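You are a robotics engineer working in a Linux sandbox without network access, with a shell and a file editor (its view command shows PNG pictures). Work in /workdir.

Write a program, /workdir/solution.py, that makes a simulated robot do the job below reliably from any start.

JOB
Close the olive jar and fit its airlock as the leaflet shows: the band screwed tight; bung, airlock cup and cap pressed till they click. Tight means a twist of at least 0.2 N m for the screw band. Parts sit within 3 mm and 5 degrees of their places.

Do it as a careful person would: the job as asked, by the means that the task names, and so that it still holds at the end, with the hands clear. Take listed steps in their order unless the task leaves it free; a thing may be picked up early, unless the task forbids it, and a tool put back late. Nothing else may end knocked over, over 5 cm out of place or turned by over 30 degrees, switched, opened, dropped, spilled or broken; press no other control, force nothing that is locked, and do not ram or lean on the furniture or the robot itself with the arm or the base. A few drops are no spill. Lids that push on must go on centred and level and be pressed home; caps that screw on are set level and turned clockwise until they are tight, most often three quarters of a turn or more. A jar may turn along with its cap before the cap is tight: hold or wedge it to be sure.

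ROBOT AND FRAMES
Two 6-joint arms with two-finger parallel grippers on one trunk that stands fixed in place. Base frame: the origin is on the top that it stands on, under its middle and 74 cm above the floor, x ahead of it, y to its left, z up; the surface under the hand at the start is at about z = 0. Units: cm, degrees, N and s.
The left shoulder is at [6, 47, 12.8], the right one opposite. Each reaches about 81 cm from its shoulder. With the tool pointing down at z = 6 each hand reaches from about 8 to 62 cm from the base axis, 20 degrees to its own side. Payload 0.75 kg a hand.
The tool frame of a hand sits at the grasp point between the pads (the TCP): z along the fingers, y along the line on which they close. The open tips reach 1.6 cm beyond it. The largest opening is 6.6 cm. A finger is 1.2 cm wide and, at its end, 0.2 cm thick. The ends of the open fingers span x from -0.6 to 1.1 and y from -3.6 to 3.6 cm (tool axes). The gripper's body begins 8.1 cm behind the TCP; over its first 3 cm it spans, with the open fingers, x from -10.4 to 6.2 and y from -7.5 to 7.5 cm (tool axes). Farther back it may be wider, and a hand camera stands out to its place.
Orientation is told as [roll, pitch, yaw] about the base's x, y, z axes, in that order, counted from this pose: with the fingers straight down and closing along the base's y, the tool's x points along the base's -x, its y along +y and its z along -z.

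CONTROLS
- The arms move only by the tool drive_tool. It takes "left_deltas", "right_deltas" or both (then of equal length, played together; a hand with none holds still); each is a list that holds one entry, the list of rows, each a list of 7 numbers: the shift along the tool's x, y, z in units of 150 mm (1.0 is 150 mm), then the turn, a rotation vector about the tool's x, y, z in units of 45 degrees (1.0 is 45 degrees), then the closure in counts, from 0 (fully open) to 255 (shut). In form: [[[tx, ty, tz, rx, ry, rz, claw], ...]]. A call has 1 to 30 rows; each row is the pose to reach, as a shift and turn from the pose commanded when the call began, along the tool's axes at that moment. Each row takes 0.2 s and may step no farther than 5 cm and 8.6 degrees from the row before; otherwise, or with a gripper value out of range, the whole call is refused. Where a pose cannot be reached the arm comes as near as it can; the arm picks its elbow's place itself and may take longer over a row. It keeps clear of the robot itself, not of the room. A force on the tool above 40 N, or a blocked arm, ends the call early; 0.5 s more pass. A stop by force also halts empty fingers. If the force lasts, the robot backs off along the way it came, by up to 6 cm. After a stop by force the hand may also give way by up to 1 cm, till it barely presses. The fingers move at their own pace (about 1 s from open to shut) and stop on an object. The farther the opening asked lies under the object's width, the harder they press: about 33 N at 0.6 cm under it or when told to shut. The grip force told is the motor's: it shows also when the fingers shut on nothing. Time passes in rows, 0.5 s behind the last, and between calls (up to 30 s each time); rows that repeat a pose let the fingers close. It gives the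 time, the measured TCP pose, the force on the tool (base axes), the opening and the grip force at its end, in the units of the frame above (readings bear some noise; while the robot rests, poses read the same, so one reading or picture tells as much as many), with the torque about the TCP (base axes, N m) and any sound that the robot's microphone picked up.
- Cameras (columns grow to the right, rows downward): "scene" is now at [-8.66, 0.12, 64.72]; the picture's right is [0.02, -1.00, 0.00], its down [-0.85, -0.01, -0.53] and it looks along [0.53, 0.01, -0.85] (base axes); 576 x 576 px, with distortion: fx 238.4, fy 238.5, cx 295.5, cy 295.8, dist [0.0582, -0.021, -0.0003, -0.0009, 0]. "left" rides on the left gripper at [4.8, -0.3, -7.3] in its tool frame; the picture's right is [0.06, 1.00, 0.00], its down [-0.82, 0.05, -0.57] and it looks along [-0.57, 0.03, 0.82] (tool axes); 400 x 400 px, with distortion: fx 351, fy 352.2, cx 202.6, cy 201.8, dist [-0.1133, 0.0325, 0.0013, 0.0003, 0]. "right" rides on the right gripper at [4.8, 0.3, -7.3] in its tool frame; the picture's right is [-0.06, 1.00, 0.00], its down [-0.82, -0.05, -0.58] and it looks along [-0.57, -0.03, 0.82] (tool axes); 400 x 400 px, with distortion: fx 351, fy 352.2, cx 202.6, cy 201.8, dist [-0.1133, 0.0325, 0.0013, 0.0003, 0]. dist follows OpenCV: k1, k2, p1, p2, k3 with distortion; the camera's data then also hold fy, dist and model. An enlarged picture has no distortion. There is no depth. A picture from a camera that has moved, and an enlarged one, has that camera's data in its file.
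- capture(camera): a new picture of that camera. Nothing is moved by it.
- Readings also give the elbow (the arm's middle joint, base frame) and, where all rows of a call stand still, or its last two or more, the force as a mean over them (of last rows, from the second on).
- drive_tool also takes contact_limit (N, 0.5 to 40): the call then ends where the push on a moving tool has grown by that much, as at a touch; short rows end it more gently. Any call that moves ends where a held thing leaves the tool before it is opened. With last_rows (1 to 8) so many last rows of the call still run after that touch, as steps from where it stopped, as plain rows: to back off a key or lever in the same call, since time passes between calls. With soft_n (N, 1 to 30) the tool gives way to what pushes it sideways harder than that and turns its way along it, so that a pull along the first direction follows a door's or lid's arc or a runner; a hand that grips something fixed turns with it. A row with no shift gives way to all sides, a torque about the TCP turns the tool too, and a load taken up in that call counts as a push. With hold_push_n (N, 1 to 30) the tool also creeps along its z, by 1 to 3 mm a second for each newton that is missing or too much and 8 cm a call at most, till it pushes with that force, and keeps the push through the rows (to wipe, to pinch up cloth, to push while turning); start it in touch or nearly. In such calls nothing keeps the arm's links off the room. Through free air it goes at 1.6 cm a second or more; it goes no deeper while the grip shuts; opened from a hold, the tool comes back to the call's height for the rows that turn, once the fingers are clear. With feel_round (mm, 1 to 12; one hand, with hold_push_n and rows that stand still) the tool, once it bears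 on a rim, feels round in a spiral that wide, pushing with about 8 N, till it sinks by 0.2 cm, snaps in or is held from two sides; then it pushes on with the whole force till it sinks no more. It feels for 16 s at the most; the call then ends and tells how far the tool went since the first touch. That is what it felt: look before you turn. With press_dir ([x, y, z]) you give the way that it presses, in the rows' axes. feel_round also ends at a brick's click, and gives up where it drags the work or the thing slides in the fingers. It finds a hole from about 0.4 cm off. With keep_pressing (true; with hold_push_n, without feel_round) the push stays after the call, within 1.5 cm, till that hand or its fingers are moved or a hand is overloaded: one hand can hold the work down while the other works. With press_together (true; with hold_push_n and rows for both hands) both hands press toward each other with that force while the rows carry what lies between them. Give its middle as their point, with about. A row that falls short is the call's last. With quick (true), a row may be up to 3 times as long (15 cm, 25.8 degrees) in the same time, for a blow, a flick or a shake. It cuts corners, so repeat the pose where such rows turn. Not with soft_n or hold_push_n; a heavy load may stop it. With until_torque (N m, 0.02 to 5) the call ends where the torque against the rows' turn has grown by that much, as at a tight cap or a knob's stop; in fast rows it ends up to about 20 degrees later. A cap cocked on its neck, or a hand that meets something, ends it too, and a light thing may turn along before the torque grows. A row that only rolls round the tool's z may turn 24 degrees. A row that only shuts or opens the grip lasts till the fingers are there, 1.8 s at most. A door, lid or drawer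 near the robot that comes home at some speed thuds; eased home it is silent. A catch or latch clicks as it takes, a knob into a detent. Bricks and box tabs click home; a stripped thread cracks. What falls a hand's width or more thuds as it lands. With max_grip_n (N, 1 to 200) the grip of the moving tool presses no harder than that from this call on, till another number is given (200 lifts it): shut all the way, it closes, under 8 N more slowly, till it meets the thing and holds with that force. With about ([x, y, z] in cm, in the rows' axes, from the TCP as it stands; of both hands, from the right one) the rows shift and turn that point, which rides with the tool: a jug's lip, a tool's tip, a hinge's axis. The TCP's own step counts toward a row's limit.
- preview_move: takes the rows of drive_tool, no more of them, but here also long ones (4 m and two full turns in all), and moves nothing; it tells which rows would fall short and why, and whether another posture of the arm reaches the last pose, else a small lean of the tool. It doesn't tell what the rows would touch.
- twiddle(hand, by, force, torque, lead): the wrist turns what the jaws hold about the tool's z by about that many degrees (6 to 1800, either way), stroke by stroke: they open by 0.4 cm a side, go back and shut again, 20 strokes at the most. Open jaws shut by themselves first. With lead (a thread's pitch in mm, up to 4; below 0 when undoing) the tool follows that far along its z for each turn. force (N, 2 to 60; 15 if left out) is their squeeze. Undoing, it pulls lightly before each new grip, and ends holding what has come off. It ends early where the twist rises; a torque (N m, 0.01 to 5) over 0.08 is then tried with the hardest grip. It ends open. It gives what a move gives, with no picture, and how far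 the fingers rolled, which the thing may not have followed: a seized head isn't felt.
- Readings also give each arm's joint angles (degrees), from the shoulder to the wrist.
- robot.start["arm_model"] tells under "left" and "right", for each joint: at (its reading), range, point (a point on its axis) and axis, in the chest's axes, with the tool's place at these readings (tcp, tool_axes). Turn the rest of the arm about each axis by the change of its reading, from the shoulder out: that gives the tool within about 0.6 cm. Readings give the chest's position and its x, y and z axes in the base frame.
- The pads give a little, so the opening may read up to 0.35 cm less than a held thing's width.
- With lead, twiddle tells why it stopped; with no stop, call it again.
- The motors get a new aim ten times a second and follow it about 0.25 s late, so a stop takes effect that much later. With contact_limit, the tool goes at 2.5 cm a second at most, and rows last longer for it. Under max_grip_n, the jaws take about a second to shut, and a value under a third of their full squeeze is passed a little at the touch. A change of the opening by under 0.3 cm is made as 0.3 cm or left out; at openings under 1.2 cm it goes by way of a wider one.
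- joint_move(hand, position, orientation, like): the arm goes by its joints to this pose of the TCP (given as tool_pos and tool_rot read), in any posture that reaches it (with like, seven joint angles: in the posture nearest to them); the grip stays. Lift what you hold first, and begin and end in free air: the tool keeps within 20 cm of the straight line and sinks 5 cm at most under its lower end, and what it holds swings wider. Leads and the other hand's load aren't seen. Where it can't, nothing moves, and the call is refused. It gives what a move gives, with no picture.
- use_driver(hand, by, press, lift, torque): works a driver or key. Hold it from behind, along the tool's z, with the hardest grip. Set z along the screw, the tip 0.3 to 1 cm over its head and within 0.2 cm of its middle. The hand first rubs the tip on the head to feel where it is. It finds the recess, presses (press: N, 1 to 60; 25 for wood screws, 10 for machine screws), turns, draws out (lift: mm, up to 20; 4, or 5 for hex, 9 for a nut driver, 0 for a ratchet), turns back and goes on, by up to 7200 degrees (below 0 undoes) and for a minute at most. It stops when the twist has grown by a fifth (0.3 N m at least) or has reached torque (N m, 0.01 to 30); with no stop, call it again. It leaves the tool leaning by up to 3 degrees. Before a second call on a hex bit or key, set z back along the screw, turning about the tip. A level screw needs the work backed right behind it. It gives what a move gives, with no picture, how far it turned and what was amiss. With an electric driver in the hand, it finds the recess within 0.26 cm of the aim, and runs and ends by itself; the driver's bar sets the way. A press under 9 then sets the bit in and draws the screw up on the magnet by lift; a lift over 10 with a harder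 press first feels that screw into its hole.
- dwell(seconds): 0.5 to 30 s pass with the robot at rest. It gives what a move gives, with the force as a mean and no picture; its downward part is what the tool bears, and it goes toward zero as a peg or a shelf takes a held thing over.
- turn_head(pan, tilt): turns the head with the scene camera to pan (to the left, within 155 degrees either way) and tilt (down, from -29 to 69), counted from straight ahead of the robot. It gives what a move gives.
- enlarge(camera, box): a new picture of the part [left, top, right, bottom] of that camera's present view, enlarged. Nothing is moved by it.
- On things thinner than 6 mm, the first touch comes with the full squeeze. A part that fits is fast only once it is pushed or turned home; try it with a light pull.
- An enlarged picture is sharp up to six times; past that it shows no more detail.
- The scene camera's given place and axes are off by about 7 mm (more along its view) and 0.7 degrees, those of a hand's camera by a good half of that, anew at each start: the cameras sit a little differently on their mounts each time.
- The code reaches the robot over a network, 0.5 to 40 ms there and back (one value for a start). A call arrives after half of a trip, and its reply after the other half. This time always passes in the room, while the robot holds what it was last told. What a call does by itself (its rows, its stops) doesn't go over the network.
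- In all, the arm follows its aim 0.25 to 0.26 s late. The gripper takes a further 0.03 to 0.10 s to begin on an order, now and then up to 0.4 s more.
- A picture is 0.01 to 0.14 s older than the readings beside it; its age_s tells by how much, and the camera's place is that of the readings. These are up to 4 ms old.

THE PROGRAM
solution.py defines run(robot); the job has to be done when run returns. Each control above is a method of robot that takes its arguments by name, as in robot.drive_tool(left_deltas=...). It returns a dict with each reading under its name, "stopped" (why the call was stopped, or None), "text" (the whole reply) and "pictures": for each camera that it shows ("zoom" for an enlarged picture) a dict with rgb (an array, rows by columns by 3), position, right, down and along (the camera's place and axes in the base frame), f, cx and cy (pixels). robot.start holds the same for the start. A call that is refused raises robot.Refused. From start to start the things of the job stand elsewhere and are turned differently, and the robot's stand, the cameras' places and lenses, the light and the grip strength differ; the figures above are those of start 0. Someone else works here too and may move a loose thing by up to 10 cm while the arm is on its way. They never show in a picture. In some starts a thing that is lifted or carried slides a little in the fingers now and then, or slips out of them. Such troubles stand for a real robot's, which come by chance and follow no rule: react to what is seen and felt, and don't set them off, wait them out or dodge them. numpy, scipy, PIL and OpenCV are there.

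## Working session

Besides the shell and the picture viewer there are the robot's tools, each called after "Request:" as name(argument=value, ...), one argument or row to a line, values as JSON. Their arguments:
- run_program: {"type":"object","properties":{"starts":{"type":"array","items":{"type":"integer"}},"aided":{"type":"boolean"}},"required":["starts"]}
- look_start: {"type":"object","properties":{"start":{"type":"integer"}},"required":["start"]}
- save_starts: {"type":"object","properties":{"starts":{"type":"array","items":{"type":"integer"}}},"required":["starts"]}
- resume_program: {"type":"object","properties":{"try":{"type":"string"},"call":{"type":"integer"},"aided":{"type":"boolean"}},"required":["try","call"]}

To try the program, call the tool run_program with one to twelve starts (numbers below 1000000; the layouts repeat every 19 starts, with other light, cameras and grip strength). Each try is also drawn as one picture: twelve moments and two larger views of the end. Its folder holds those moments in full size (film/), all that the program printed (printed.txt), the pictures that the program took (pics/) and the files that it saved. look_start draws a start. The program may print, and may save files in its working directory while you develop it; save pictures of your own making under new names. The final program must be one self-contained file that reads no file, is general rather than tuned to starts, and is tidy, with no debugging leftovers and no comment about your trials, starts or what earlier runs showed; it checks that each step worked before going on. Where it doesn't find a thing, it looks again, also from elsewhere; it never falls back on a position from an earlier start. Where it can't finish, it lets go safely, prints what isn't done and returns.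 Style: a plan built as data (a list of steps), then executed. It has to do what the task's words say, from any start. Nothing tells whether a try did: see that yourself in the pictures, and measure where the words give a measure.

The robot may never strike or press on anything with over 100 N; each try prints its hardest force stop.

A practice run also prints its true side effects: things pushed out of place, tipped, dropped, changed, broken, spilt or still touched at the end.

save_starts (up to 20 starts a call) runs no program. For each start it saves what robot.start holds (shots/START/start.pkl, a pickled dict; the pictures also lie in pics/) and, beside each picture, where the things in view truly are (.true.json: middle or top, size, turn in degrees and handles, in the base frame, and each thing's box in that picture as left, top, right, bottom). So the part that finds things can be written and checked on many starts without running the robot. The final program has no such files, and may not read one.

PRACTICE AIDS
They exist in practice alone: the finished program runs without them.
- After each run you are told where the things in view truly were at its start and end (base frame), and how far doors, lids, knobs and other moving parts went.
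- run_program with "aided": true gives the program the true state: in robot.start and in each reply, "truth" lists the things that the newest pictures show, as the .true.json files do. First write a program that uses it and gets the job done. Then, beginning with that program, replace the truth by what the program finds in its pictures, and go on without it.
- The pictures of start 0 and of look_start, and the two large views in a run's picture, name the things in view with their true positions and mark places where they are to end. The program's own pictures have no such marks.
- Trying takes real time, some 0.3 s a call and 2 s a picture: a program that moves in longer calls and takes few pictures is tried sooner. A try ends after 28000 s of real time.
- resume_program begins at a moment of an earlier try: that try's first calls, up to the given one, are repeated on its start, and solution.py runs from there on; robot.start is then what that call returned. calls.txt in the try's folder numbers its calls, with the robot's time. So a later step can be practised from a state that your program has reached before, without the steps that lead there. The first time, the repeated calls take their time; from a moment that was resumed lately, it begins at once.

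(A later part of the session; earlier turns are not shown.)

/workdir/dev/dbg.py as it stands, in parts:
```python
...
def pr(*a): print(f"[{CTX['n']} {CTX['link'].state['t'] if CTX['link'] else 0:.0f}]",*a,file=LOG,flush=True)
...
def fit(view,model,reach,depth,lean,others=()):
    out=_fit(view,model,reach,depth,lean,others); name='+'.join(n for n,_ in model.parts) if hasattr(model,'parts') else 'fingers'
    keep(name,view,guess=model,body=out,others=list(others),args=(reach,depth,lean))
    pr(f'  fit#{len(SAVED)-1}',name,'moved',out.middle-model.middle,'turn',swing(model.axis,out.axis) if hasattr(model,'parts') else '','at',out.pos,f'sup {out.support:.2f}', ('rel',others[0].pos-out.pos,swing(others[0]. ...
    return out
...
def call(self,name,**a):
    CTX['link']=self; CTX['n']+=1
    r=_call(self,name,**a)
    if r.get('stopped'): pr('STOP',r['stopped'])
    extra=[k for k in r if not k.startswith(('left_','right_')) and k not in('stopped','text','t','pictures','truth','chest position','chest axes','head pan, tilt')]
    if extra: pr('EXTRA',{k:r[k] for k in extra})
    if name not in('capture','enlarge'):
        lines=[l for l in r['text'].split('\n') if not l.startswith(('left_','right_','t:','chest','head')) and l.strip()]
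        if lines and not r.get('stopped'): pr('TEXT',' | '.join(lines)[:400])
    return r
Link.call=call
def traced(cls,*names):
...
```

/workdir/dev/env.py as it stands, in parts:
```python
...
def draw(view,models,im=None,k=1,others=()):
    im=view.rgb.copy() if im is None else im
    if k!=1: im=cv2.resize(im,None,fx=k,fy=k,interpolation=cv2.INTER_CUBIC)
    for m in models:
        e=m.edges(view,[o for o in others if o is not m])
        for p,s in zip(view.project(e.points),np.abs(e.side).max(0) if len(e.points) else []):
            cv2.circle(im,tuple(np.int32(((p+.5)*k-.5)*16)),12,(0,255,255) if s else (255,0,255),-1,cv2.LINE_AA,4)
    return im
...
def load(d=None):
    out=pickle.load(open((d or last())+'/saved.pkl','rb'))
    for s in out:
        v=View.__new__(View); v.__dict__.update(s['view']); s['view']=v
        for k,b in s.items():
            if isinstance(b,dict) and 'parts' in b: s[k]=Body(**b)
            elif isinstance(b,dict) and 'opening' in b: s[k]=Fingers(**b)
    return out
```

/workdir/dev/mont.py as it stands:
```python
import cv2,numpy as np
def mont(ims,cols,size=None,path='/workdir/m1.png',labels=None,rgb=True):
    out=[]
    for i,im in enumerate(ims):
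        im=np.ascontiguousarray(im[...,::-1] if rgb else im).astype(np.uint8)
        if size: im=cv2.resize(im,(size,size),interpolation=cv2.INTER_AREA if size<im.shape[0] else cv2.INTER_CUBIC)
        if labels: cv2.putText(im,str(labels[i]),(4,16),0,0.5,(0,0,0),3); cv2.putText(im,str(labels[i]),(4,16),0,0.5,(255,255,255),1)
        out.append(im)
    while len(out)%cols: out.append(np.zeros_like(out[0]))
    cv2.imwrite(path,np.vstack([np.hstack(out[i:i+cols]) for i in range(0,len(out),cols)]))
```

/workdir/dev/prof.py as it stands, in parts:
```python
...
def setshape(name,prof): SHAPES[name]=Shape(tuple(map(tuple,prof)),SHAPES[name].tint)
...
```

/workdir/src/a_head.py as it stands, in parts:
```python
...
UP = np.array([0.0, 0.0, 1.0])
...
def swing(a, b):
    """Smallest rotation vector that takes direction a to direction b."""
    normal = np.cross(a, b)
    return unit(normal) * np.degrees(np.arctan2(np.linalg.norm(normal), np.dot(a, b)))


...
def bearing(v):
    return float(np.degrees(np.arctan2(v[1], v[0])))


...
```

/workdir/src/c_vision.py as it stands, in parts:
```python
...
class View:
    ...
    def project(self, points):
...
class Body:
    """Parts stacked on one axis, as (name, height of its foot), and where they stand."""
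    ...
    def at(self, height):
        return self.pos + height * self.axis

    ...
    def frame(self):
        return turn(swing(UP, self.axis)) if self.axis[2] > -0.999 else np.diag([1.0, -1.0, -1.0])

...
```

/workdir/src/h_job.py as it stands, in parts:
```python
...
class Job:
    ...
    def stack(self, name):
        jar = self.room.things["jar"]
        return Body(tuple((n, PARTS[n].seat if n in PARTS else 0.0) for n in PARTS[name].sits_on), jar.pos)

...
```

```bash
cd /workdir; cat $(ls -d runs/* | tail -1)/log.txt
```

```text
[1 1] EXTRA {"left joints allow a turn about the tool's z of": [170.0, -170.0]}
[1 1] TEXT left joints allow a turn about the tool's z of: [170.0, -170.0]
[2 1] EXTRA {'taken': ''}
[2 1]   fit#0 fingers moved [ 0.22 -0.27 -0.61] turn  at [28.46 42.71 31.18] sup 0.97 
[2 1] mount [ 0.24  0.23 -0.6 ] [ 0.17 -0.4   5.5 ]
[3 4] EXTRA {"right joints allow a turn about the tool's z of": [170.0, -170.0]}
[3 4] TEXT right joints allow a turn about the tool's z of: [170.0, -170.0]
[4 4] EXTRA {'taken': ''}
[4 4]   fit#1 fingers moved [-0.63  0.09 -0.13] turn  at [ 27.57 -42.76  31.67] sup 1.00 
[4 4] mount [-0.62 -0.2  -0.14] [ 0.19 -0.4   5.48]
[4 4] fetch weight
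[4 4] take right weight
[5 9] EXTRA {"right joints allow a turn about the tool's z of": [130.0, -220.0]}
[5 9] TEXT right joints allow a turn about the tool's z of: [130.0, -220.0]
[6 9] EXTRA {'2.09 times; it has an f, cx and cy of its own': ''}
[6 9]   fit#2 weight moved [ 1.28  0.54 -0.53] turn [-0.99 -4.79  0.  ] at [14.29  3.12 -0.53] sup 1.00 
[7 12] EXTRA {"right joints allow a turn about the tool's z of": [120.0, -220.0]}
[7 12] TEXT right joints allow a turn about the tool's z of: [120.0, -220.0]
[8 12] EXTRA {'1.91 times; it has an f, cx and cy of its own': ''}
[8 12]   fit#3 weight moved [-0.   -0.05  0.19] turn [-0.04  0.1   0.  ] at [13.37  3.26 -0.38] sup 0.98 
[9 14] EXTRA {"right joints allow a turn about the tool's z of": [120.0, -220.0]}
[9 14] TEXT right joints allow a turn about the tool's z of: [120.0, -220.0]
[10 14] EXTRA {'2.11 times; it has an f, cx and cy of its own': ''}
[10 14]   fit#4 weight moved [0.01 0.01 0.04] turn [ 0.01  0.04 -0.  ] at [13.39  3.27 -0.34] sup 0.97 
[11 15] EXTRA {"right joints allow a turn about the tool's z of": [120.0, -220.0]}
[11 15] TEXT right joints allow a turn about the tool's z of: [120.0, -220.0]
[12 17] EXTRA {"right joints allow a turn about the tool's z of": [120.0, -220.0]}
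[12 17] TEXT right joints allow a turn about the tool's z of: [120.0, -220.0]
[13 18] EXTRA {"right joints allow a turn about the tool's z of": [120.0, -220.0]}
[13 18] TEXT right joints allow a turn about the tool's z of: [120.0, -220.0]
[14 18] EXTRA {'1.76 times; it has an f, cx and cy of its own': ''}
[14 18]   fit#5 weight moved [-0.07  0.    0.22] turn [ 0.25  0.16 -0.01] at [13.3   2.57  1.24] sup 0.79 
[14 18] held p [13.35  2.71  4.25] F [0.2, -0.3, -5.0] [0.01, -2.4, 2.96] M [0.22, -0.05, 0.02] w 1.68 12.6
[14 18] load [0.02 0.04 3.01] [-0.   -0.01 -1.  ] lean [ 4.75 -0.35  0.  ]
[14 18] align right weight
[15 22] EXTRA {"right joints allow a turn about the tool's z of": [170.0, -170.0]}
[15 22] TEXT right joints allow a turn about the tool's z of: [170.0, -170.0]
[16 22] EXTRA {'1.63 times; it has an f, cx and cy of its own': ''}
[16 22]   fit#6 weight moved [0.05 0.02 0.01] turn [-0.02  0.05  0.  ] at [27.62 -8.   22.81] sup 0.99 
[16 22]   fit#7 jar moved [ 0.42  0.44 -0.07] turn [ 0.55  0.05 -0.  ] at [28.01 -7.4  -0.07] sup 0.83 ('rel', array([-0.39, -0.6 , 22.88]), array([-0.62, -0.61, -0.01]))
[17 24] EXTRA {"right joints allow a turn about the tool's z of": [170.0, -170.0]}
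[17 24] TEXT right joints allow a turn about the tool's z of: [170.0, -170.0]
[18 24] EXTRA {'1.62 times; it has an f, cx and cy of its own': ''}
[18 24]   fit#8 weight moved [-0.05  0.01  0.  ] turn [-0.02 -0.02 -0.  ] at [27.99 -7.97 21.31] sup 0.97 
[18 24]   fit#9 jar moved [ 0.02 -0.02 -0.09] turn [0.19 0.1  0.  ] at [28.02 -7.62 -0.17] sup 0.75 ('rel', array([-0.03, -0.35, 21.48]), array([-1.78,  0.84,  0.01]))
[19 26] EXTRA {"right joints allow a turn about the tool's z of": [170.0, -170.0]}
[19 26] TEXT right joints allow a turn about the tool's z of: [170.0, -170.0]
[20 26] EXTRA {'1.68 times; it has an f, cx and cy of its own': ''}
[20 26]   fit#10 weight moved [-0.03  0.01 -0.02] turn [-0.01 -0.01  0.  ] at [28.09 -7.71 17.51] sup 0.96 
[20 26]   fit#11 jar moved [-0.01  0.04 -0.07] turn [ 0.12  0.   -0.  ] at [28.05 -7.63 -0.25] sup 0.80 ('rel', array([ 0.05, -0.08, 17.76]), array([ 0.22, -0.18, -0.  ]))
[20 26] aligned depth 4.91 p [28.16 -7.73 20.54] F [-0.3, 1.9, 3.9] [0.01, -2.4, 2.96] M [-0.13, 0.11, 0.0] w 1.68 12.3
[21 30] STOP stopped in row 18 (right hand): the force on the tool changed by as much as was asked; the commanded pose now lies on the row's line, as far along as the tool got
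[21 30] EXTRA {"right joints allow a turn about the tool's z of": [170.0, -170.0], 'stopped in row 18 (right hand)': "the force on the tool changed by as much as was asked; the commanded pose now lies on the row's line, as far along as the tool got"}
[21 30] down p [28.09 -7.66 15.92] F [-2.7, -3.9, -5.4] [0.01, -2.4, 2.96] M [0.32, -0.1, 0.02] w 1.68 12.9
[21 30] went [-0.07  0.07 -4.62] short 0.29111654884079563
[22 30] EXTRA {'1.55 times; it has an f, cx and cy of its own': ''}
[22 30]   fit#12 weight moved [ 0.02 -0.06  0.07] turn [-0.48 -0.78  0.01] at [28.07 -7.72 12.97] sup 0.67 
[22 30] let_go right weight 0.6
[23 32] EXTRA {"right joints allow a turn about the tool's z of": [170.0, -170.0]}
[23 32] TEXT right joints allow a turn about the tool's z of: [170.0, -170.0]
[23 32] open p [27.97 -7.64 16.06] F [-2.8, -2.8, -3.6] [-2.48, -3.91, -3.7] M [0.18, -0.04, 0.0] w 2.21 0.0
[24 34] EXTRA {"right joints allow a turn about the tool's z of": [170.0, -170.0]}
[24 34] TEXT right joints allow a turn about the tool's z of: [170.0, -170.0]
[25 36] EXTRA {"right joints allow a turn about the tool's z of": [170.0, -170.0]}
[25 36] TEXT right joints allow a turn about the tool's z of: [170.0, -170.0]
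[26 36] EXTRA {'2.68 times; it has an f, cx and cy of its own': ''}
[26 36]   fit#13 weight moved [ 0.07 -0.07  0.29] turn [-1.03 -0.74  0.  ] at [28.13 -7.76 12.89] sup 0.79 
[26 36] CHECK weight [ 0.08 -0.09  0.29] [-1.03 -0.74  0.  ]
[26 36] fetch seal
[26 36] take left seal
[27 40] EXTRA {"right joints allow a turn about the tool's z of": [170.0, -170.0]}
[27 40] TEXT right joints allow a turn about the tool's z of: [170.0, -170.0]
[28 44] EXTRA {"left joints allow a turn about the tool's z of": [120.0, -230.0]}
[28 44] TEXT left joints allow a turn about the tool's z of: [120.0, -230.0]
[29 44] EXTRA {'1.61 times; it has an f, cx and cy of its own': ''}
[29 44]   fit#14 seal moved [ 0.15 -0.51  0.3 ] turn [-1.02 -0.83  0.  ] at [38.75 -0.42  0.3 ] sup 0.95 
[30 47] EXTRA {"left joints allow a turn about the tool's z of": [110.0, -230.0]}
[30 47] TEXT left joints allow a turn about the tool's z of: [110.0, -230.0]
[31 47] EXTRA {'1.67 times; it has an f, cx and cy of its own': ''}
[31 47]   fit#15 seal moved [ 0.02  0.11 -0.2 ] turn [ 0.23 -0.06  0.  ] at [38.67 -0.17  0.12] sup 0.97 
[32 50] EXTRA {"left joints allow a turn about the tool's z of": [110.0, -230.0]}
[32 50] TEXT left joints allow a turn about the tool's z of: [110.0, -230.0]
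[33 50] EXTRA {'1.82 times; it has an f, cx and cy of its own': ''}
[33 50]   fit#16 seal moved [-0.01 -0.05  0.17] turn [-0.07 -0.08  0.  ] at [38.65 -0.24  0.29] sup 0.97 
[34 51] EXTRA {"left joints allow a turn about the tool's z of": [110.0, -230.0]}
[34 51] TEXT left joints allow a turn about the tool's z of: [110.0, -230.0]
[35 53] EXTRA {"left joints allow a turn about the tool's z of": [110.0, -230.0]}
[35 53] TEXT left joints allow a turn about the tool's z of: [110.0, -230.0]
[36 54] EXTRA {"left joints allow a turn about the tool's z of": [110.0, -230.0]}
[36 54] TEXT left joints allow a turn about the tool's z of: [110.0, -230.0]
[37 54] EXTRA {'1.59 times; it has an f, cx and cy of its own': ''}
[37 54]   fit#17 seal moved [0.06 0.05 0.4 ] turn [0.15 0.53 0.01] at [38.15  0.28  1.63] sup 0.95 
[37 54] held p [40.41  0.21  3.2 ] F [-0.7, -0.2, -4.6] [0.11, 1.01, 3.03] M [-0.2, -0.11, 0.06] w 0.7 23.8
[37 54] load [ 0.2  -2.18  1.68] [-0.34  0.01 -0.94] lean [-0.26  1.26  0.  ]
[37 54] align left seal
[38 58] EXTRA {"left joints allow a turn about the tool's z of": [170.0, -170.0]}
[38 58] TEXT left joints allow a turn about the tool's z of: [170.0, -170.0]
[39 58] EXTRA {'1.51 times; it has an f, cx and cy of its own': ''}
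[39 58]   fit#18 seal moved [-0.01  0.02 -0.03] turn [ 0.07  0.09 -0.  ] at [28.06 -7.87 22.64] sup 0.92 
[39 58]   fit#19 jar moved [-0.62 -0.57  0.7 ] turn [ 0.71  0.16 -0.  ] at [27.39 -8.04  0.45] sup 0.79 ('rel', array([ 0.67,  0.17, 22.19]), array([3.05, 2.34, 0.02]))
[40 60] EXTRA {"left joints allow a turn about the tool's z of": [170.0, -170.0]}
[40 60] TEXT left joints allow a turn about the tool's z of: [170.0, -170.0]
[41 60] EXTRA {'1.65 times; it has an f, cx and cy of its own': ''}
[41 60]   fit#20 seal moved [-0.02  0.01  0.  ] turn [-0.02 -0.05  0.  ] at [27.29 -8.06 22.35] sup 0.93 
[41 60]   fit#21 jar moved [-0.02 -0.05 -0.21] turn [0.41 0.16 0.  ] at [27.39 -8.26  0.25] sup 0.81 ('rel', array([-0.1 ,  0.2 , 22.09]), array([ 2.69,  0.98, -0.  ]))
[42 62] EXTRA {"left joints allow a turn about the tool's z of": [170.0, -170.0]}
[42 62] TEXT left joints allow a turn about the tool's z of: [170.0, -170.0]
[43 62] EXTRA {'1.72 times; it has an f, cx and cy of its own': ''}
[43 62]   fit#22 seal moved [ 0.01 -0.01  0.03] turn [-0.05 -0.01 -0.  ] at [27.48 -8.39 18.17] sup 0.93 
[43 62]   fit#23 jar moved [0.01 0.07 0.13] turn [-0.26  0.12  0.  ] at [27.43 -8.44  0.39] sup 0.63 ('rel', array([ 0.05,  0.04, 17.78]), array([-0.15,  0.17, -0.  ]))
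[43 62] aligned depth 1.88 p [29.36 -7.25 19.83] F [0.9, -1.0, 2.8] [0.11, 1.01, 3.03] M [0.21, 0.11, -0.02] w 0.7 23.9
[44 65] EXTRA {"left joints allow a turn about the tool's z of": [170.0, -170.0]}
[44 65] TEXT left joints allow a turn about the tool's z of: [170.0, -170.0]
[44 65] down p [29.48 -7.37 17.85] F [3.9, -6.0, 13.7] [0.11, 1.01, 3.03] M [0.26, 0.15, -0.07] w 0.73 23.8
[44 65] went [ 0.12 -0.12 -1.98] short -0.10235162356920924
[45 65] EXTRA {'1.54 times; it has an f, cx and cy of its own': ''}
[45 65]   fit#24 seal moved [-0.03  0.02  0.22] turn [-0.71  5.83  0.01] at [27.54 -8.49 16.39] sup 0.92 
[46 66] EXTRA {"left joints allow a turn about the tool's z of": [170.0, -170.0]}
[46 66] TEXT left joints allow a turn about the tool's z of: [170.0, -170.0]
[46 66] eased p [29.47 -7.38 17.85] F [-6.5, 15.4, -2.3] [0.11, 1.01, 3.03] M [-0.27, 0.0, -0.11] w 0.73 24.3
[46 66] let_go left seal 0.6
[47 67] EXTRA {"left joints allow a turn about the tool's z of": [170.0, -170.0]}
[47 67] TEXT left joints allow a turn about the tool's z of: [170.0, -170.0]
[47 67] open p [29.47 -7.38 17.85] F [-0.2, -1.2, 0.2] [0.64, -1.91, 0.74] M [-0.02, -0.02, -0.02] w 1.32 0.1
[48 69] EXTRA {"left joints allow a turn about the tool's z of": [170.0, -170.0]}
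[48 69] TEXT left joints allow a turn about the tool's z of: [170.0, -170.0]
[49 70] EXTRA {"left joints allow a turn about the tool's z of": [170.0, -170.0]}
[49 70] TEXT left joints allow a turn about the tool's z of: [170.0, -170.0]
[50 70] EXTRA {'1.89 times; it has an f, cx and cy of its own': ''}
[50 70]   fit#25 seal moved [ 0.13 -0.24  0.14] turn [-0.32  5.35  0.  ] at [27.56 -8.59 16.42] sup 0.97 
[50 70] CHECK seal [ 0.09 -0.24  0.14] [-0.32  5.35  0.  ]
[50 70] fetch lid
[50 70] take left lid
[51 75] EXTRA {"left joints allow a turn about the tool's z of": [170.0, -170.0]}
[51 75] TEXT left joints allow a turn about the tool's z of: [170.0, -170.0]
[52 75] EXTRA {'1.72 times; it has an f, cx and cy of its own': ''}
[52 75]   fit#26 lid moved [-0.09 -0.67 -0.16] turn [-0.59 -0.2   0.  ] at [14.21 29.22 -0.16] sup 0.99 
[53 77] EXTRA {"left joints allow a turn about the tool's z of": [50.0, -50.0]}
[53 77] TEXT left joints allow a turn about the tool's z of: [50.0, -50.0]
[54 77] EXTRA {'1.70 times; it has an f, cx and cy of its own': ''}
[54 77]   fit#27 lid moved [0.03 0.1  0.23] turn [0.23 0.07 0.  ] at [14.2  29.43  0.07] sup 0.90 
[55 79] EXTRA {"left joints allow a turn about the tool's z of": [50.0, -70.0]}
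[55 79] TEXT left joints allow a turn about the tool's z of: [50.0, -70.0]
[56 79] EXTRA {'1.89 times; it has an f, cx and cy of its own': ''}
[56 79]   fit#28 lid moved [ 0.03 -0.02 -0.01] turn [-0.   -0.03  0.  ] at [14.24 29.39  0.05] sup 0.88 
[57 80] EXTRA {"left joints allow a turn about the tool's z of": [40.0, -30.0]}
[57 80] TEXT left joints allow a turn about the tool's z of: [40.0, -30.0]
[58 82] EXTRA {"left joints allow a turn about the tool's z of": [40.0, -30.0]}
[58 82] TEXT left joints allow a turn about the tool's z of: [40.0, -30.0]
[59 84] EXTRA {"left joints allow a turn about the tool's z of": [170.0, -170.0]}
[59 84] TEXT left joints allow a turn about the tool's z of: [170.0, -170.0]
[60 84] EXTRA {'1.66 times; it has an f, cx and cy of its own': ''}
[60 84]   fit#29 lid moved [ 0.04 -0.09  0.2 ] turn [-0.04  0.    0.  ] at [14.13 29.72  3.53] sup 0.94 
[60 84] held p [13.89 30.18  6.52] F [1.4, 0.3, -4.9] [-0.42, 1.36, 4.57] M [-0.21, -0.03, 0.01] w 2.44 9.9
[60 84] load [ 0.47 -0.    3.  ] [-0.34  0.   -0.94] lean [-0.19  0.69  0.  ]
[60 84] align left lid
[61 88] EXTRA {"left joints allow a turn about the tool's z of": [170.0, -170.0]}
[61 88] TEXT left joints allow a turn about the tool's z of: [170.0, -170.0]
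[62 88] EXTRA {'1.62 times; it has an f, cx and cy of its own': ''}
[62 88]   fit#30 lid moved [-0.01  0.    0.02] turn [-0.02 -0.11  0.01] at [27.91 -8.51 23.71] sup 0.89 
[62 88]   fit#31 seal moved [ 0.07 -0.25  0.24] turn [-0.37  4.73  0.  ] at [26.2  -8.7   0.67] sup 1.00 ('rel', array([ 1.71,  0.2 , 23.04]), array([ 5.41,  6.65, -0.49]))
[63 90] EXTRA {"left joints allow a turn about the tool's z of": [170.0, -170.0]}
[63 90] TEXT left joints allow a turn about the tool's z of: [170.0, -170.0]
[64 90] EXTRA {'1.62 times; it has an f, cx and cy of its own': ''}
[64 90]   fit#32 lid moved [-0.   -0.01 -0.01] turn [-0.08  0.04 -0.  ] at [28.51 -8.73 20.76] sup 0.81 
[64 90]   fit#33 seal moved [-0.16 -0.03 -0.2 ] turn [ 0.23  0.56 -0.  ] at [28.02 -8.5   0.44] sup 0.94 ('rel', array([ 0.48, -0.23, 20.32]), array([ 3.42,  2.12, -0.03]))
[65 92] EXTRA {"left joints allow a turn about the tool's z of": [170.0, -170.0]}
[65 92] TEXT left joints allow a turn about the tool's z of: [170.0, -170.0]
[66 92] EXTRA {'1.65 times; it has an f, cx and cy of its own': ''}
[66 92]   fit#34 lid moved [-0.    0.03 -0.03] turn [ 0.28  0.01 -0.  ] at [28.16 -8.67 18.14] sup 0.90 
[66 92]   fit#35 seal moved [-0.23 -0.02 -0.06] turn [-0.    0.06 -0.  ] at [28.01 -8.61  0.39] sup 0.96 ('rel', array([ 0.16, -0.06, 17.75]), array([-0.42, -0.36,  0.  ]))
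[67 95] EXTRA {"left joints allow a turn about the tool's z of": [170.0, -170.0]}
[67 95] TEXT left joints allow a turn about the tool's z of: [170.0, -170.0]
[68 95] EXTRA {'1.67 times; it has an f, cx and cy of its own': ''}
[68 95]   fit#36 lid moved [0.01 0.02 0.03] turn [ 0.02 -0.03 -0.  ] at [28.   -8.54 18.17] sup 0.90 
[68 95]   fit#37 seal moved [-0.02  0.02  0.11] turn [0.02 0.03 0.  ] at [28.   -8.59  0.5 ] sup 0.97 ('rel', array([-0.  ,  0.04, 17.68]), array([-0.3 , -0.04,  0.  ]))
[68 95] aligned depth 1.58 p [27.78 -8.05 21.14] F [-6.1, 14.9, -6.6] [-0.42, 1.36, 4.57] M [-0.24, -0.04, 0.01] w 2.44 10.2
[69 97] EXTRA {"left joints allow a turn about the tool's z of": [170.0, -170.0]}
[69 97] TEXT left joints allow a turn about the tool's z of: [170.0, -170.0]
[69 97] down p [27.84 -8.16 19.43] F [4.2, -9.8, 13.1] [-0.42, 1.36, 4.57] M [0.3, 0.09, 0.06] w 2.44 10.0
[69 97] went [ 0.06 -0.11 -1.71] short -0.13399670243244088
[70 97] EXTRA {'1.48 times; it has an f, cx and cy of its own': ''}
[70 97]   fit#38 lid moved [-0.02 -0.02 -0.01] turn [0.57 0.07 0.  ] at [28.04 -8.67 16.46] sup 0.90 
[71 98] EXTRA {"left joints allow a turn about the tool's z of": [170.0, -170.0]}
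[71 98] TEXT left joints allow a turn about the tool's z of: [170.0, -170.0]
[71 98] eased p [27.82 -8.13 19.43] F [-6.6, 14.9, -6.6] [-0.42, 1.36, 4.57] M [-0.19, -0.09, 0.06] w 2.44 10.2
[71 98] let_go left lid 0.6
[72 99] EXTRA {"left joints allow a turn about the tool's z of": [170.0, -170.0]}
[72 99] TEXT left joints allow a turn about the tool's z of: [170.0, -170.0]
[72 99] open p [27.86 -8.21 19.46] F [-5.4, 14.3, -4.9] [-5.87, 14.69, -5.95] M [-0.21, -0.04, 0.0] w 3.05 0.0
[73 101] EXTRA {'left hand out of reach, approached as far as the arm can': 'row 6 (row 6: the arm is stretched; short by 0.9 cm and 0.0 degrees)', "left joints allow a turn about the tool's z of": [170.0, -170.0]}
[73 101] TEXT left hand out of reach, approached as far as the arm can: row 6 (row 6: the arm is stretched; short by 0.9 cm and 0.0 degrees) | left joints allow a turn about the tool's z of: [170.0, -170.0]
[74 102] EXTRA {"left joints allow a turn about the tool's z of": [170.0, -170.0]}
[74 102] TEXT left joints allow a turn about the tool's z of: [170.0, -170.0]
[75 102] EXTRA {'1.84 times; it has an f, cx and cy of its own': ''}
[75 102]   fit#39 lid moved [ 0.31 -0.14 -0.08] turn [ 0.4  -0.22  0.  ] at [28.32 -8.73 16.51] sup 0.92 
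[75 102] CHECK lid [ 0.32 -0.14 -0.08] [ 0.4  -0.22  0.  ]
[75 102] fetch band
[75 102] take left band
[76 106] EXTRA {"left joints allow a turn about the tool's z of": [190.0, -150.0]}
[76 106] TEXT left joints allow a turn about the tool's z of: [190.0, -150.0]
[77 106] EXTRA {'1.52 times; it has an f, cx and cy of its own': ''}
[77 106]   fit#40 band moved [0.99 0.14 0.17] turn [ 2.11 -4.72  0.  ] at [39.47 15.68  0.17] sup 0.95 
[78 108] EXTRA {"left joints allow a turn about the tool's z of": [200.0, -140.0]}
[78 108] TEXT left joints allow a turn about the tool's z of: [200.0, -140.0]
[79 108] EXTRA {'1.49 times; it has an f, cx and cy of its own': ''}
[79 108]   fit#41 band moved [-0.16  0.05  0.14] turn [ 0.21  0.29 -0.  ] at [38.47 15.35  0.21] sup 0.97 
[80 111] EXTRA {"left joints allow a turn about the tool's z of": [200.0, -140.0]}
[80 111] TEXT left joints allow a turn about the tool's z of: [200.0, -140.0]
[81 111] EXTRA {'1.62 times; it has an f, cx and cy of its own': ''}
[81 111]   fit#42 band moved [-0.03 -0.06 -0.07] turn [ 0.02  0.12 -0.  ] at [38.46 15.28  0.15] sup 0.97 
[82 112] EXTRA {"left joints allow a turn about the tool's z of": [210.0, -140.0]}
[82 112] TEXT left joints allow a turn about the tool's z of: [210.0, -140.0]
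[83 114] EXTRA {"left joints allow a turn about the tool's z of": [210.0, -140.0]}
[83 114] TEXT left joints allow a turn about the tool's z of: [210.0, -140.0]
[84 116] EXTRA {"left joints allow a turn about the tool's z of": [200.0, -140.0]}
[84 116] TEXT left joints allow a turn about the tool's z of: [200.0, -140.0]
[85 116] EXTRA {'1.42 times; it has an f, cx and cy of its own': ''}
[85 116]   fit#43 band moved [ 0.07 -0.    0.22] turn [-0.76 -0.81 -0.01] at [38.09 15.76  2.5 ] sup 0.97 
[85 116] held p [37.58 16.01  4.48] F [2.2, -1.3, -5.0] [0.08, 0.26, 4.23] M [-0.2, -0.09, -0.04] w 5.91 16.0
[85 116] load [0.26 0.01 2.04] [-0.41  0.01 -0.91] lean [0.16 0.24 0.  ]
[85 116] align left band
[86 119] EXTRA {"left joints allow a turn about the tool's z of": [170.0, -170.0]}
[86 119] TEXT left joints allow a turn about the tool's z of: [170.0, -170.0]
[87 119] EXTRA {'1.52 times; it has an f, cx and cy of its own': ''}
[87 119]   fit#44 band moved [0.02 0.   0.  ] turn [-0.03  0.02 -0.  ] at [27.98 -8.52 26.51] sup 0.96 
[87 119]   fit#45 seal+lid moved [-0.08 -0.17 -0.11] turn [-0.02  3.94  0.  ] at [26.75 -8.77  0.43] sup 1.00 ('rel', array([ 1.22,  0.25, 26.09]), array([ 3.84,  6.25, -0.27]))
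[88 122] EXTRA {"left joints allow a turn about the tool's z of": [170.0, -170.0]}
[88 122] TEXT left joints allow a turn about the tool's z of: [170.0, -170.0]
[89 122] EXTRA {'1.52 times; it has an f, cx and cy of its own': ''}
[89 122]   fit#46 band moved [-0.02 -0.02 -0.04] turn [ 0.02  0.04 -0.  ] at [28.66 -8.78 21.94] sup 0.99 
[89 122]   fit#47 seal+lid moved [-0.34  0.09 -0.3 ] turn [ 0.49  0.64 -0.  ] at [28.15 -8.52  0.14] sup 0.90 ('rel', array([ 0.52, -0.26, 21.8 ]), array([ 0.68,  0.8 , -0.  ]))
[90 124] EXTRA {"left joints allow a turn about the tool's z of": [170.0, -170.0]}
[90 124] TEXT left joints allow a turn about the tool's z of: [170.0, -170.0]
[91 124] EXTRA {'1.52 times; it has an f, cx and cy of its own': ''}
[91 124]   fit#48 band moved [-0.    0.01  0.02] turn [-0.05 -0.03  0.  ] at [28.34 -8.77 19.28] sup 0.97 
[91 124]   fit#49 seal+lid moved [-0.28 -0.01  0.15] turn [ 0.23  0.14 -0.  ] at [28.09 -8.67  0.29] sup 0.84 ('rel', array([ 0.24, -0.1 , 18.99]), array([ 0.04, -0.13, -0.  ]))
[92 127] EXTRA {"left joints allow a turn about the tool's z of": [170.0, -170.0]}
[92 127] TEXT left joints allow a turn about the tool's z of: [170.0, -170.0]
[93 127] EXTRA {'1.52 times; it has an f, cx and cy of its own': ''}
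[93 127]   fit#50 band moved [-0.01  0.01 -0.01] turn [ 0.01  0.01 -0.  ] at [28.24 -8.68 20.32] sup 0.99 
[93 127]   fit#51 seal+lid moved [0.13 0.03 0.07] turn [-0.13 -0.03 -0.  ] at [28.28 -8.76  0.36] sup 0.83 ('rel', array([-0.04,  0.09, 19.96]), array([ 0.39,  0.23, -0.  ]))
[93 127] aligned depth 4.69 p [28.02 -8.12 22.32] F [0.6, -2.0, 4.1] [0.08, 0.26, 4.23] M [0.21, 0.14, -0.03] w 5.91 15.8
[94 131] EXTRA {"left joints allow a turn about the tool's z of": [170.0, -170.0]}
[94 131] TEXT left joints allow a turn about the tool's z of: [170.0, -170.0]
[94 131] down p [27.76 -8.46 17.9 ] F [3.2, -10.3, 14.9] [0.08, 0.26, 4.23] M [0.2, 0.13, -0.08] w 5.88 13.3
[94 131] went [-0.26 -0.34 -4.42] short 0.27096380430312195
[95 131] EXTRA {'1.28 times; it has an f, cx and cy of its own': ''}
[95 131]   fit#52 band moved [-0.06  0.23  0.7 ] turn [5.45 1.3  0.02] at [27.91 -8.72 16.61] sup 0.50 
[96 132] EXTRA {"left joints allow a turn about the tool's z of": [170.0, -170.0]}
[96 132] TEXT left joints allow a turn about the tool's z of: [170.0, -170.0]
[96 132] eased p [27.74 -8.46 17.91] F [-0.1, -0.3, 2.1] [0.08, 0.26, 4.23] M [0.19, 0.14, -0.07] w 5.85 14.0
[96 132] let_go left band 0.6
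[97 133] EXTRA {"left joints allow a turn about the tool's z of": [170.0, -170.0]}
[97 133] TEXT left joints allow a turn about the tool's z of: [170.0, -170.0]
[97 133] open p [27.72 -8.48 17.66] F [-5.9, 13.8, -3.8] [-3.54, 10.08, -2.58] M [-0.22, -0.1, -0.02] w 6.47 0.0
[98 135] EXTRA {"left joints allow a turn about the tool's z of": [170.0, -170.0]}
[98 135] TEXT left joints allow a turn about the tool's z of: [170.0, -170.0]
[99 136] EXTRA {"left joints allow a turn about the tool's z of": [170.0, -170.0]}
[99 136] TEXT left joints allow a turn about the tool's z of: [170.0, -170.0]
[100 136] EXTRA {'1.76 times; it has an f, cx and cy of its own': ''}
[100 136]   fit#53 band moved [ 0.01 -0.24  0.9 ] turn [ 2.85  0.25 -0.  ] at [28.28 -8.91 16.53] sup 0.63 
[100 136] CHECK band [ 0.01 -0.2   0.9 ] [ 2.85  0.25 -0.  ]
```

```bash
cd /workdir/dev; python3 - <<'EOF'
p='dbg.py'; s=open(p).read()
a=s.index("    extra=[k for"); b=s.index("    return r\nLink.call")
s=s[:a]+'''    if name not in('capture','enlarge'):
        lines=[l for l in r['text'].split('\\n') if not l.startswith(('left_','right_','t:','chest','head','stopped in')) and l.strip() and 'joints allow' not in l]
        if lines: pr('TEXT',' | '.join(lines)[:400])
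'''+s[b:]
open(p,'w').write(s)
p='env.py'; s=open(p).read()
s=s.replace("            elif isinstance(b,dict) and 'opening'","            elif k=='others': s[k]=[Body(**o) for o in b]\n            elif isinstance(b,dict) and 'opening'")
open(p,'w').write(s)
EOF
cat > sh.py <<'EOF'
"""sh.py [run] n n n ... : show fits"""
from env import *
a=sys.argv[1:]; raw='-r' in a; a=[x for x in a if x!='-r']; size=400; d=None
if a[0].startswith('s='): size=int(a.pop(0)[2:])
if a[0].startswith('r'): d=glob.glob(f'/workdir/runs/{int(a.pop(0)[1:]):03d}_*')[0]
S=load(d); ims=[];lab=[]
for i in map(int,a):
    s=S[i]; v=s['view']; ms=([s['body']] if 'body' in s else [])+s.get('others',[])
    k=2 if size>450 else 1
    ims.append(v.rgb if raw else draw(v,ms,k=k,others=s.get('others',[]))); lab.append(f"{i} {s['tag']} {ms[0].support if ms else 0:.2f}")
mont(ims,min(len(ims),1600//size),size,labels=lab)
EOF
python3 sh.py 7 9 11 12 13 16 17 19 21 23 24 25 31 35 38 39
```

```text
(no output)
```

View /workdir/m1.png

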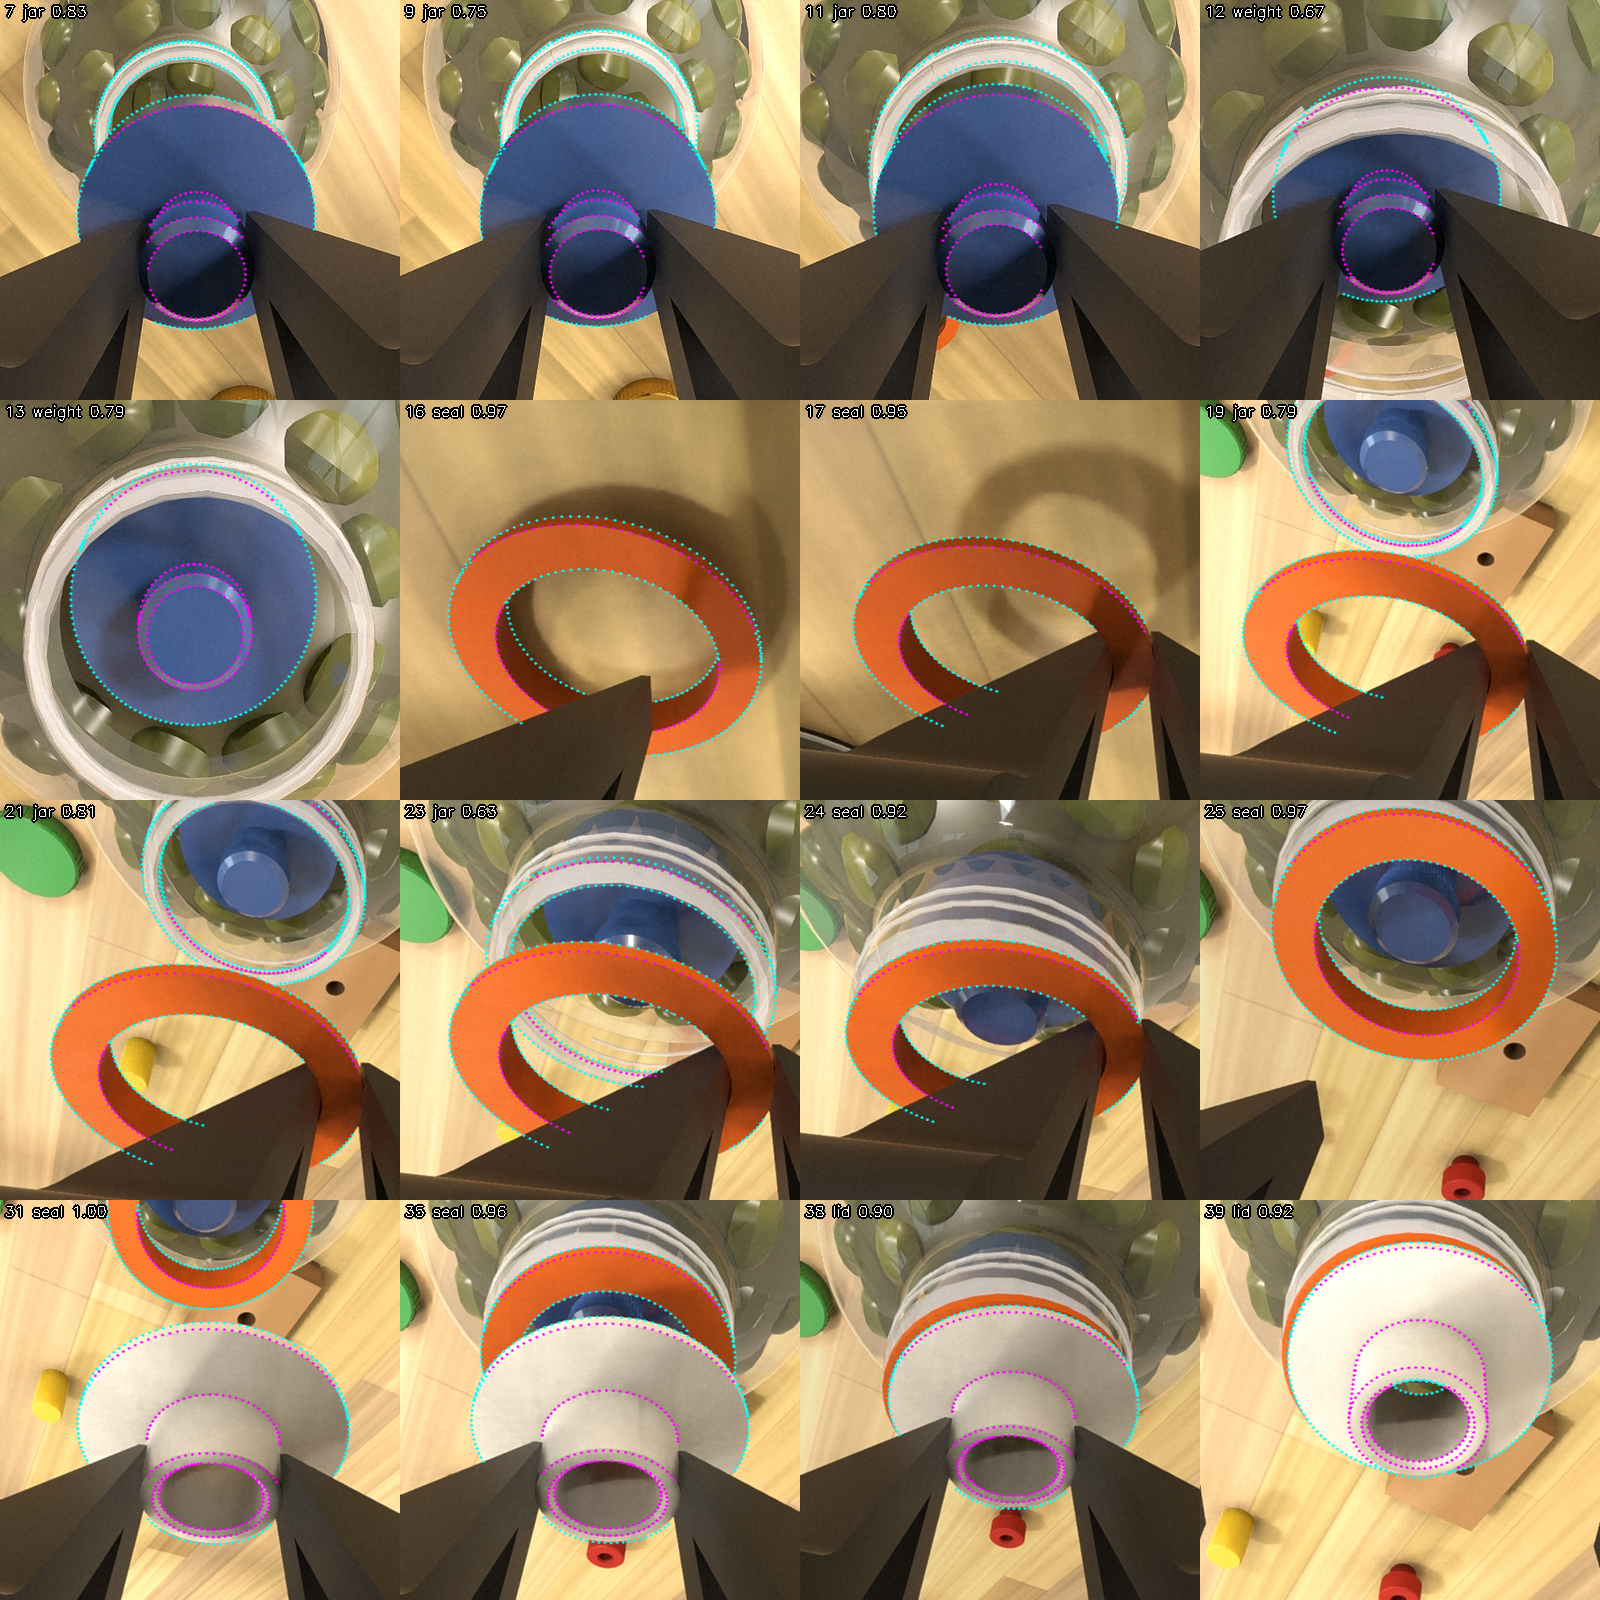

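```bash
cd /workdir/dev; cat > t12.py <<'EOF'
from env import *
S=load(); 
v=S[13]['view']; j=fit(v,S[11]['body'],1,1,3); print(j.at(16.5),j.axis,j.support)
ims=[draw(v,[j],k=2)]+[draw(S[i]['view'],[S[i]['body']],k=2) for i in (23,)]+[cv2.resize(S[i]['view'].rgb,None,fx=2,fy=2,interpolation=cv2.INTER_CUBIC) for i in (24,25)]
mont(ims,2,800)
EOF
python3 t12.py
```

```text
[28.06 -7.67 16.56] [-0.04 -0.05  1.  ] 0.7753190994262695
```

View /workdir/m1.png

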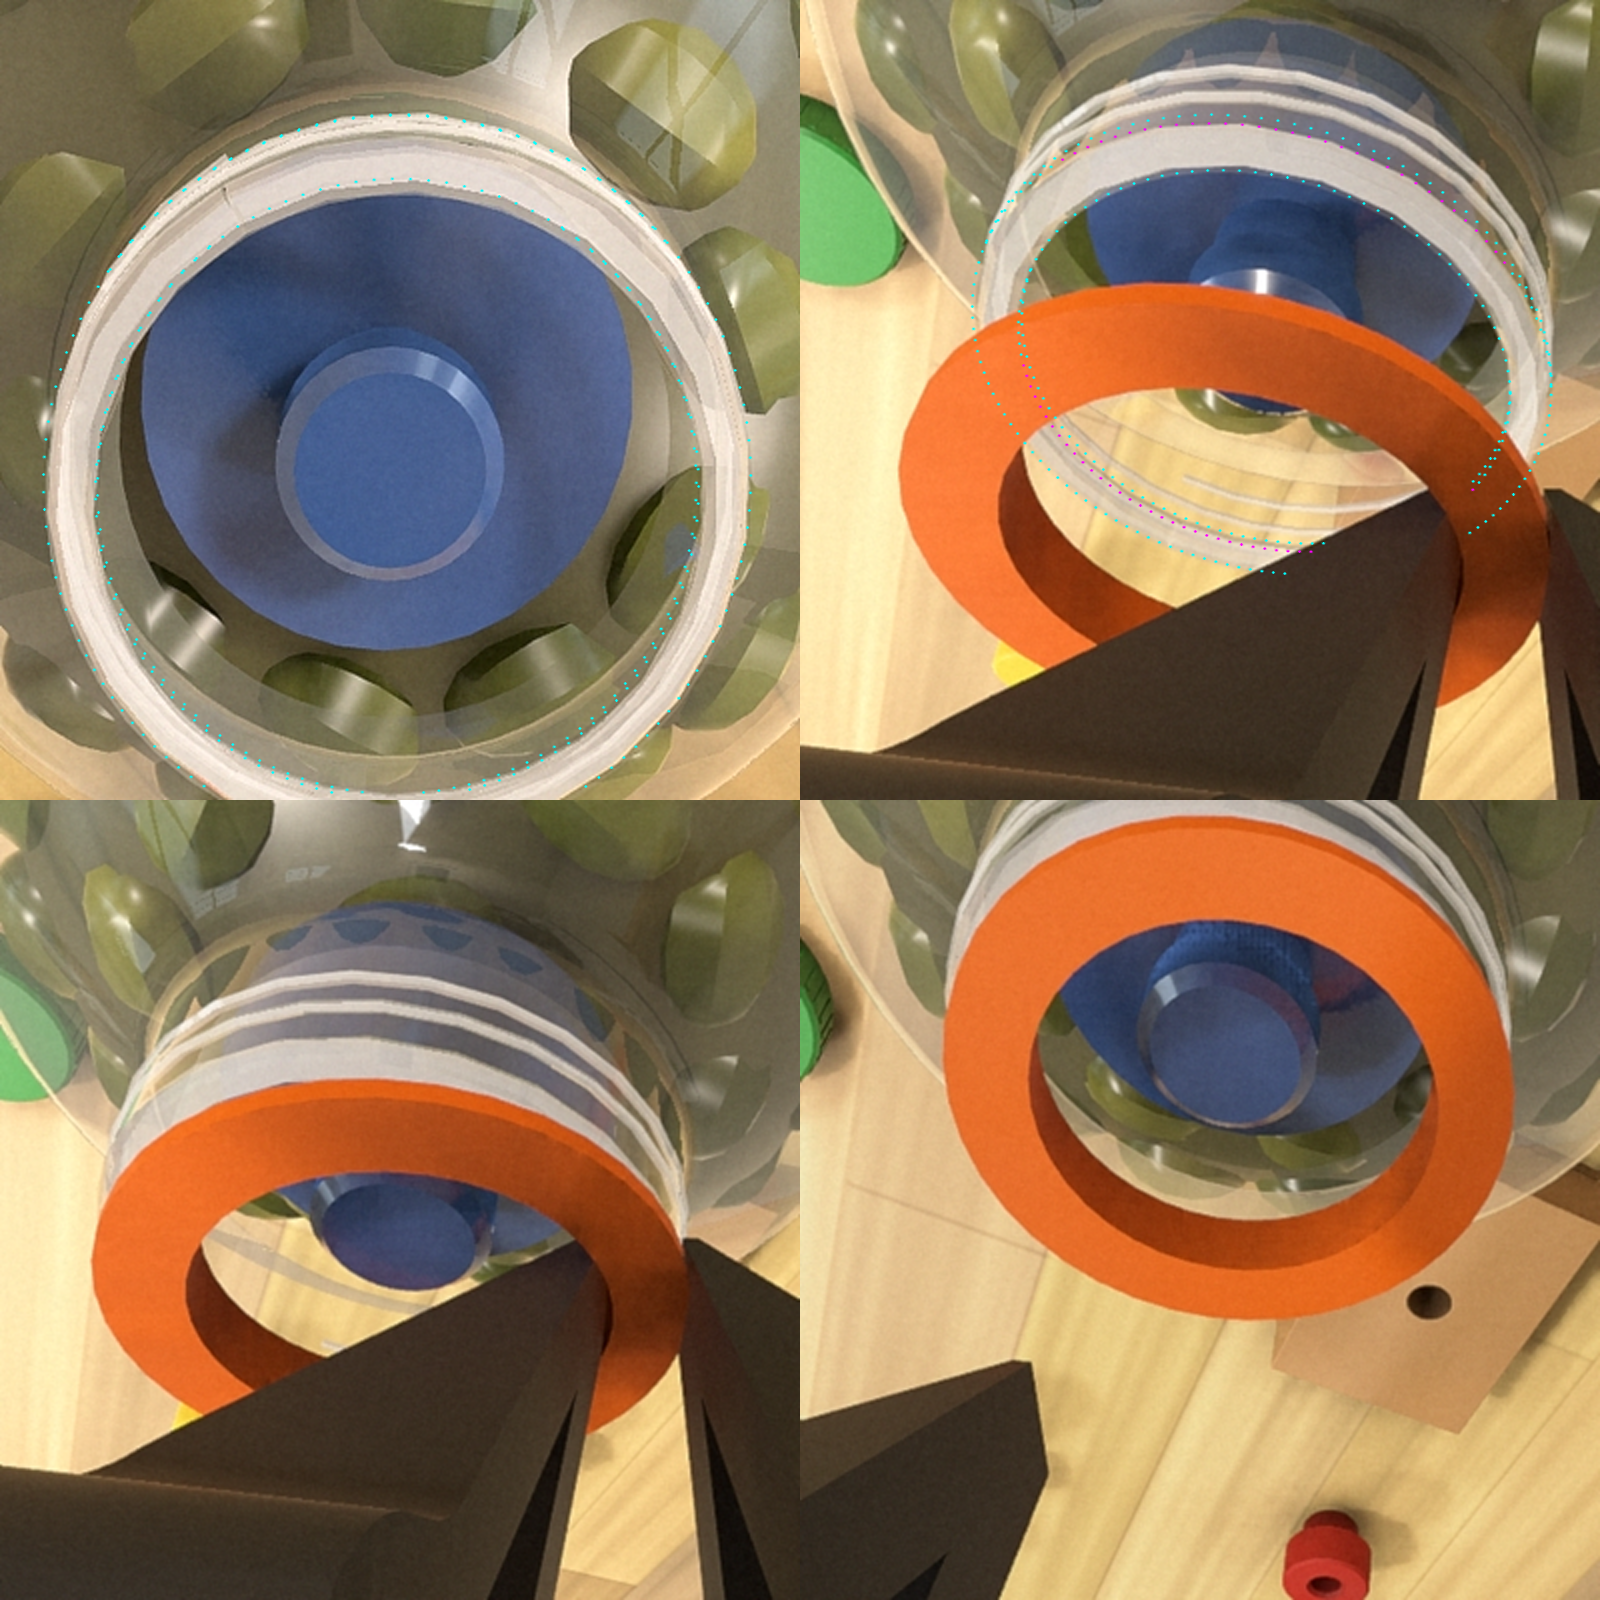

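```bash
cd /workdir/dev; cat > t12.py <<'EOF'
from prof import *
S=load(); ims=[]
make=lambda ri,ro:((ri,16.49),(ro,16.49),(ro,16.5),(ri,16.5))
setshape('jar',make(2.25,2.58))
for i in (7,9,11,13,19,21,23):
    s=S[i]; v=s['view']; g=S[11]['body'] if i==13 else s['guess']; o=s['others']
    j=fit(v,replace(g,axis=UP.copy()),1.5,1,0.1,o); print(i,j.at(16.5),swing(UP,j.axis),round(j.support,2))
    # unwrap on the rim plane
    a=np.radians(np.arange(0,360,0.5))+np.radians(bearing(v.eye-j.pos)+180); r=np.arange(1.8,3.1,0.01)
    P=j.at(16.5)+(r[:,None,None]*np.stack([np.cos(a),np.sin(a),0*a],-1))@j.frame().T
    px=v.project(P).astype(np.float32); im=cv2.remap(v.rgb,px[...,0],px[...,1],cv2.INTER_CUBIC)
    im=cv2.resize(im,(1440,195))
    for rr in (2.25,2.58): im[int((rr-1.8)*150),::8]=(0,255,255)
    ims.append(im)
cv2.imwrite('../m1.png',np.vstack(ims)[...,::-1])
EOF
python3 t12.py
```

```text
7 [28.05 -7.49 16.79] [ 0.  0. -0.] 0.73
9 [28.09 -7.57 16.57] [-0. -0.  0.] 0.74
11 [28.09 -7.58 16.51] [-0.   -0.01  0.  ] 0.76
13 [28.11 -7.58 16.51] [-0.02 -0.    0.  ] 0.77
19 [27.43 -8.31 16.92] [ 0.01  0.01 -0.  ] 0.89
21 [27.45 -8.44 16.74] [-0.02  0.02  0.  ] 0.87
23 [27.48 -8.4  16.82] [-0.04  0.    0.  ] 0.82
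```

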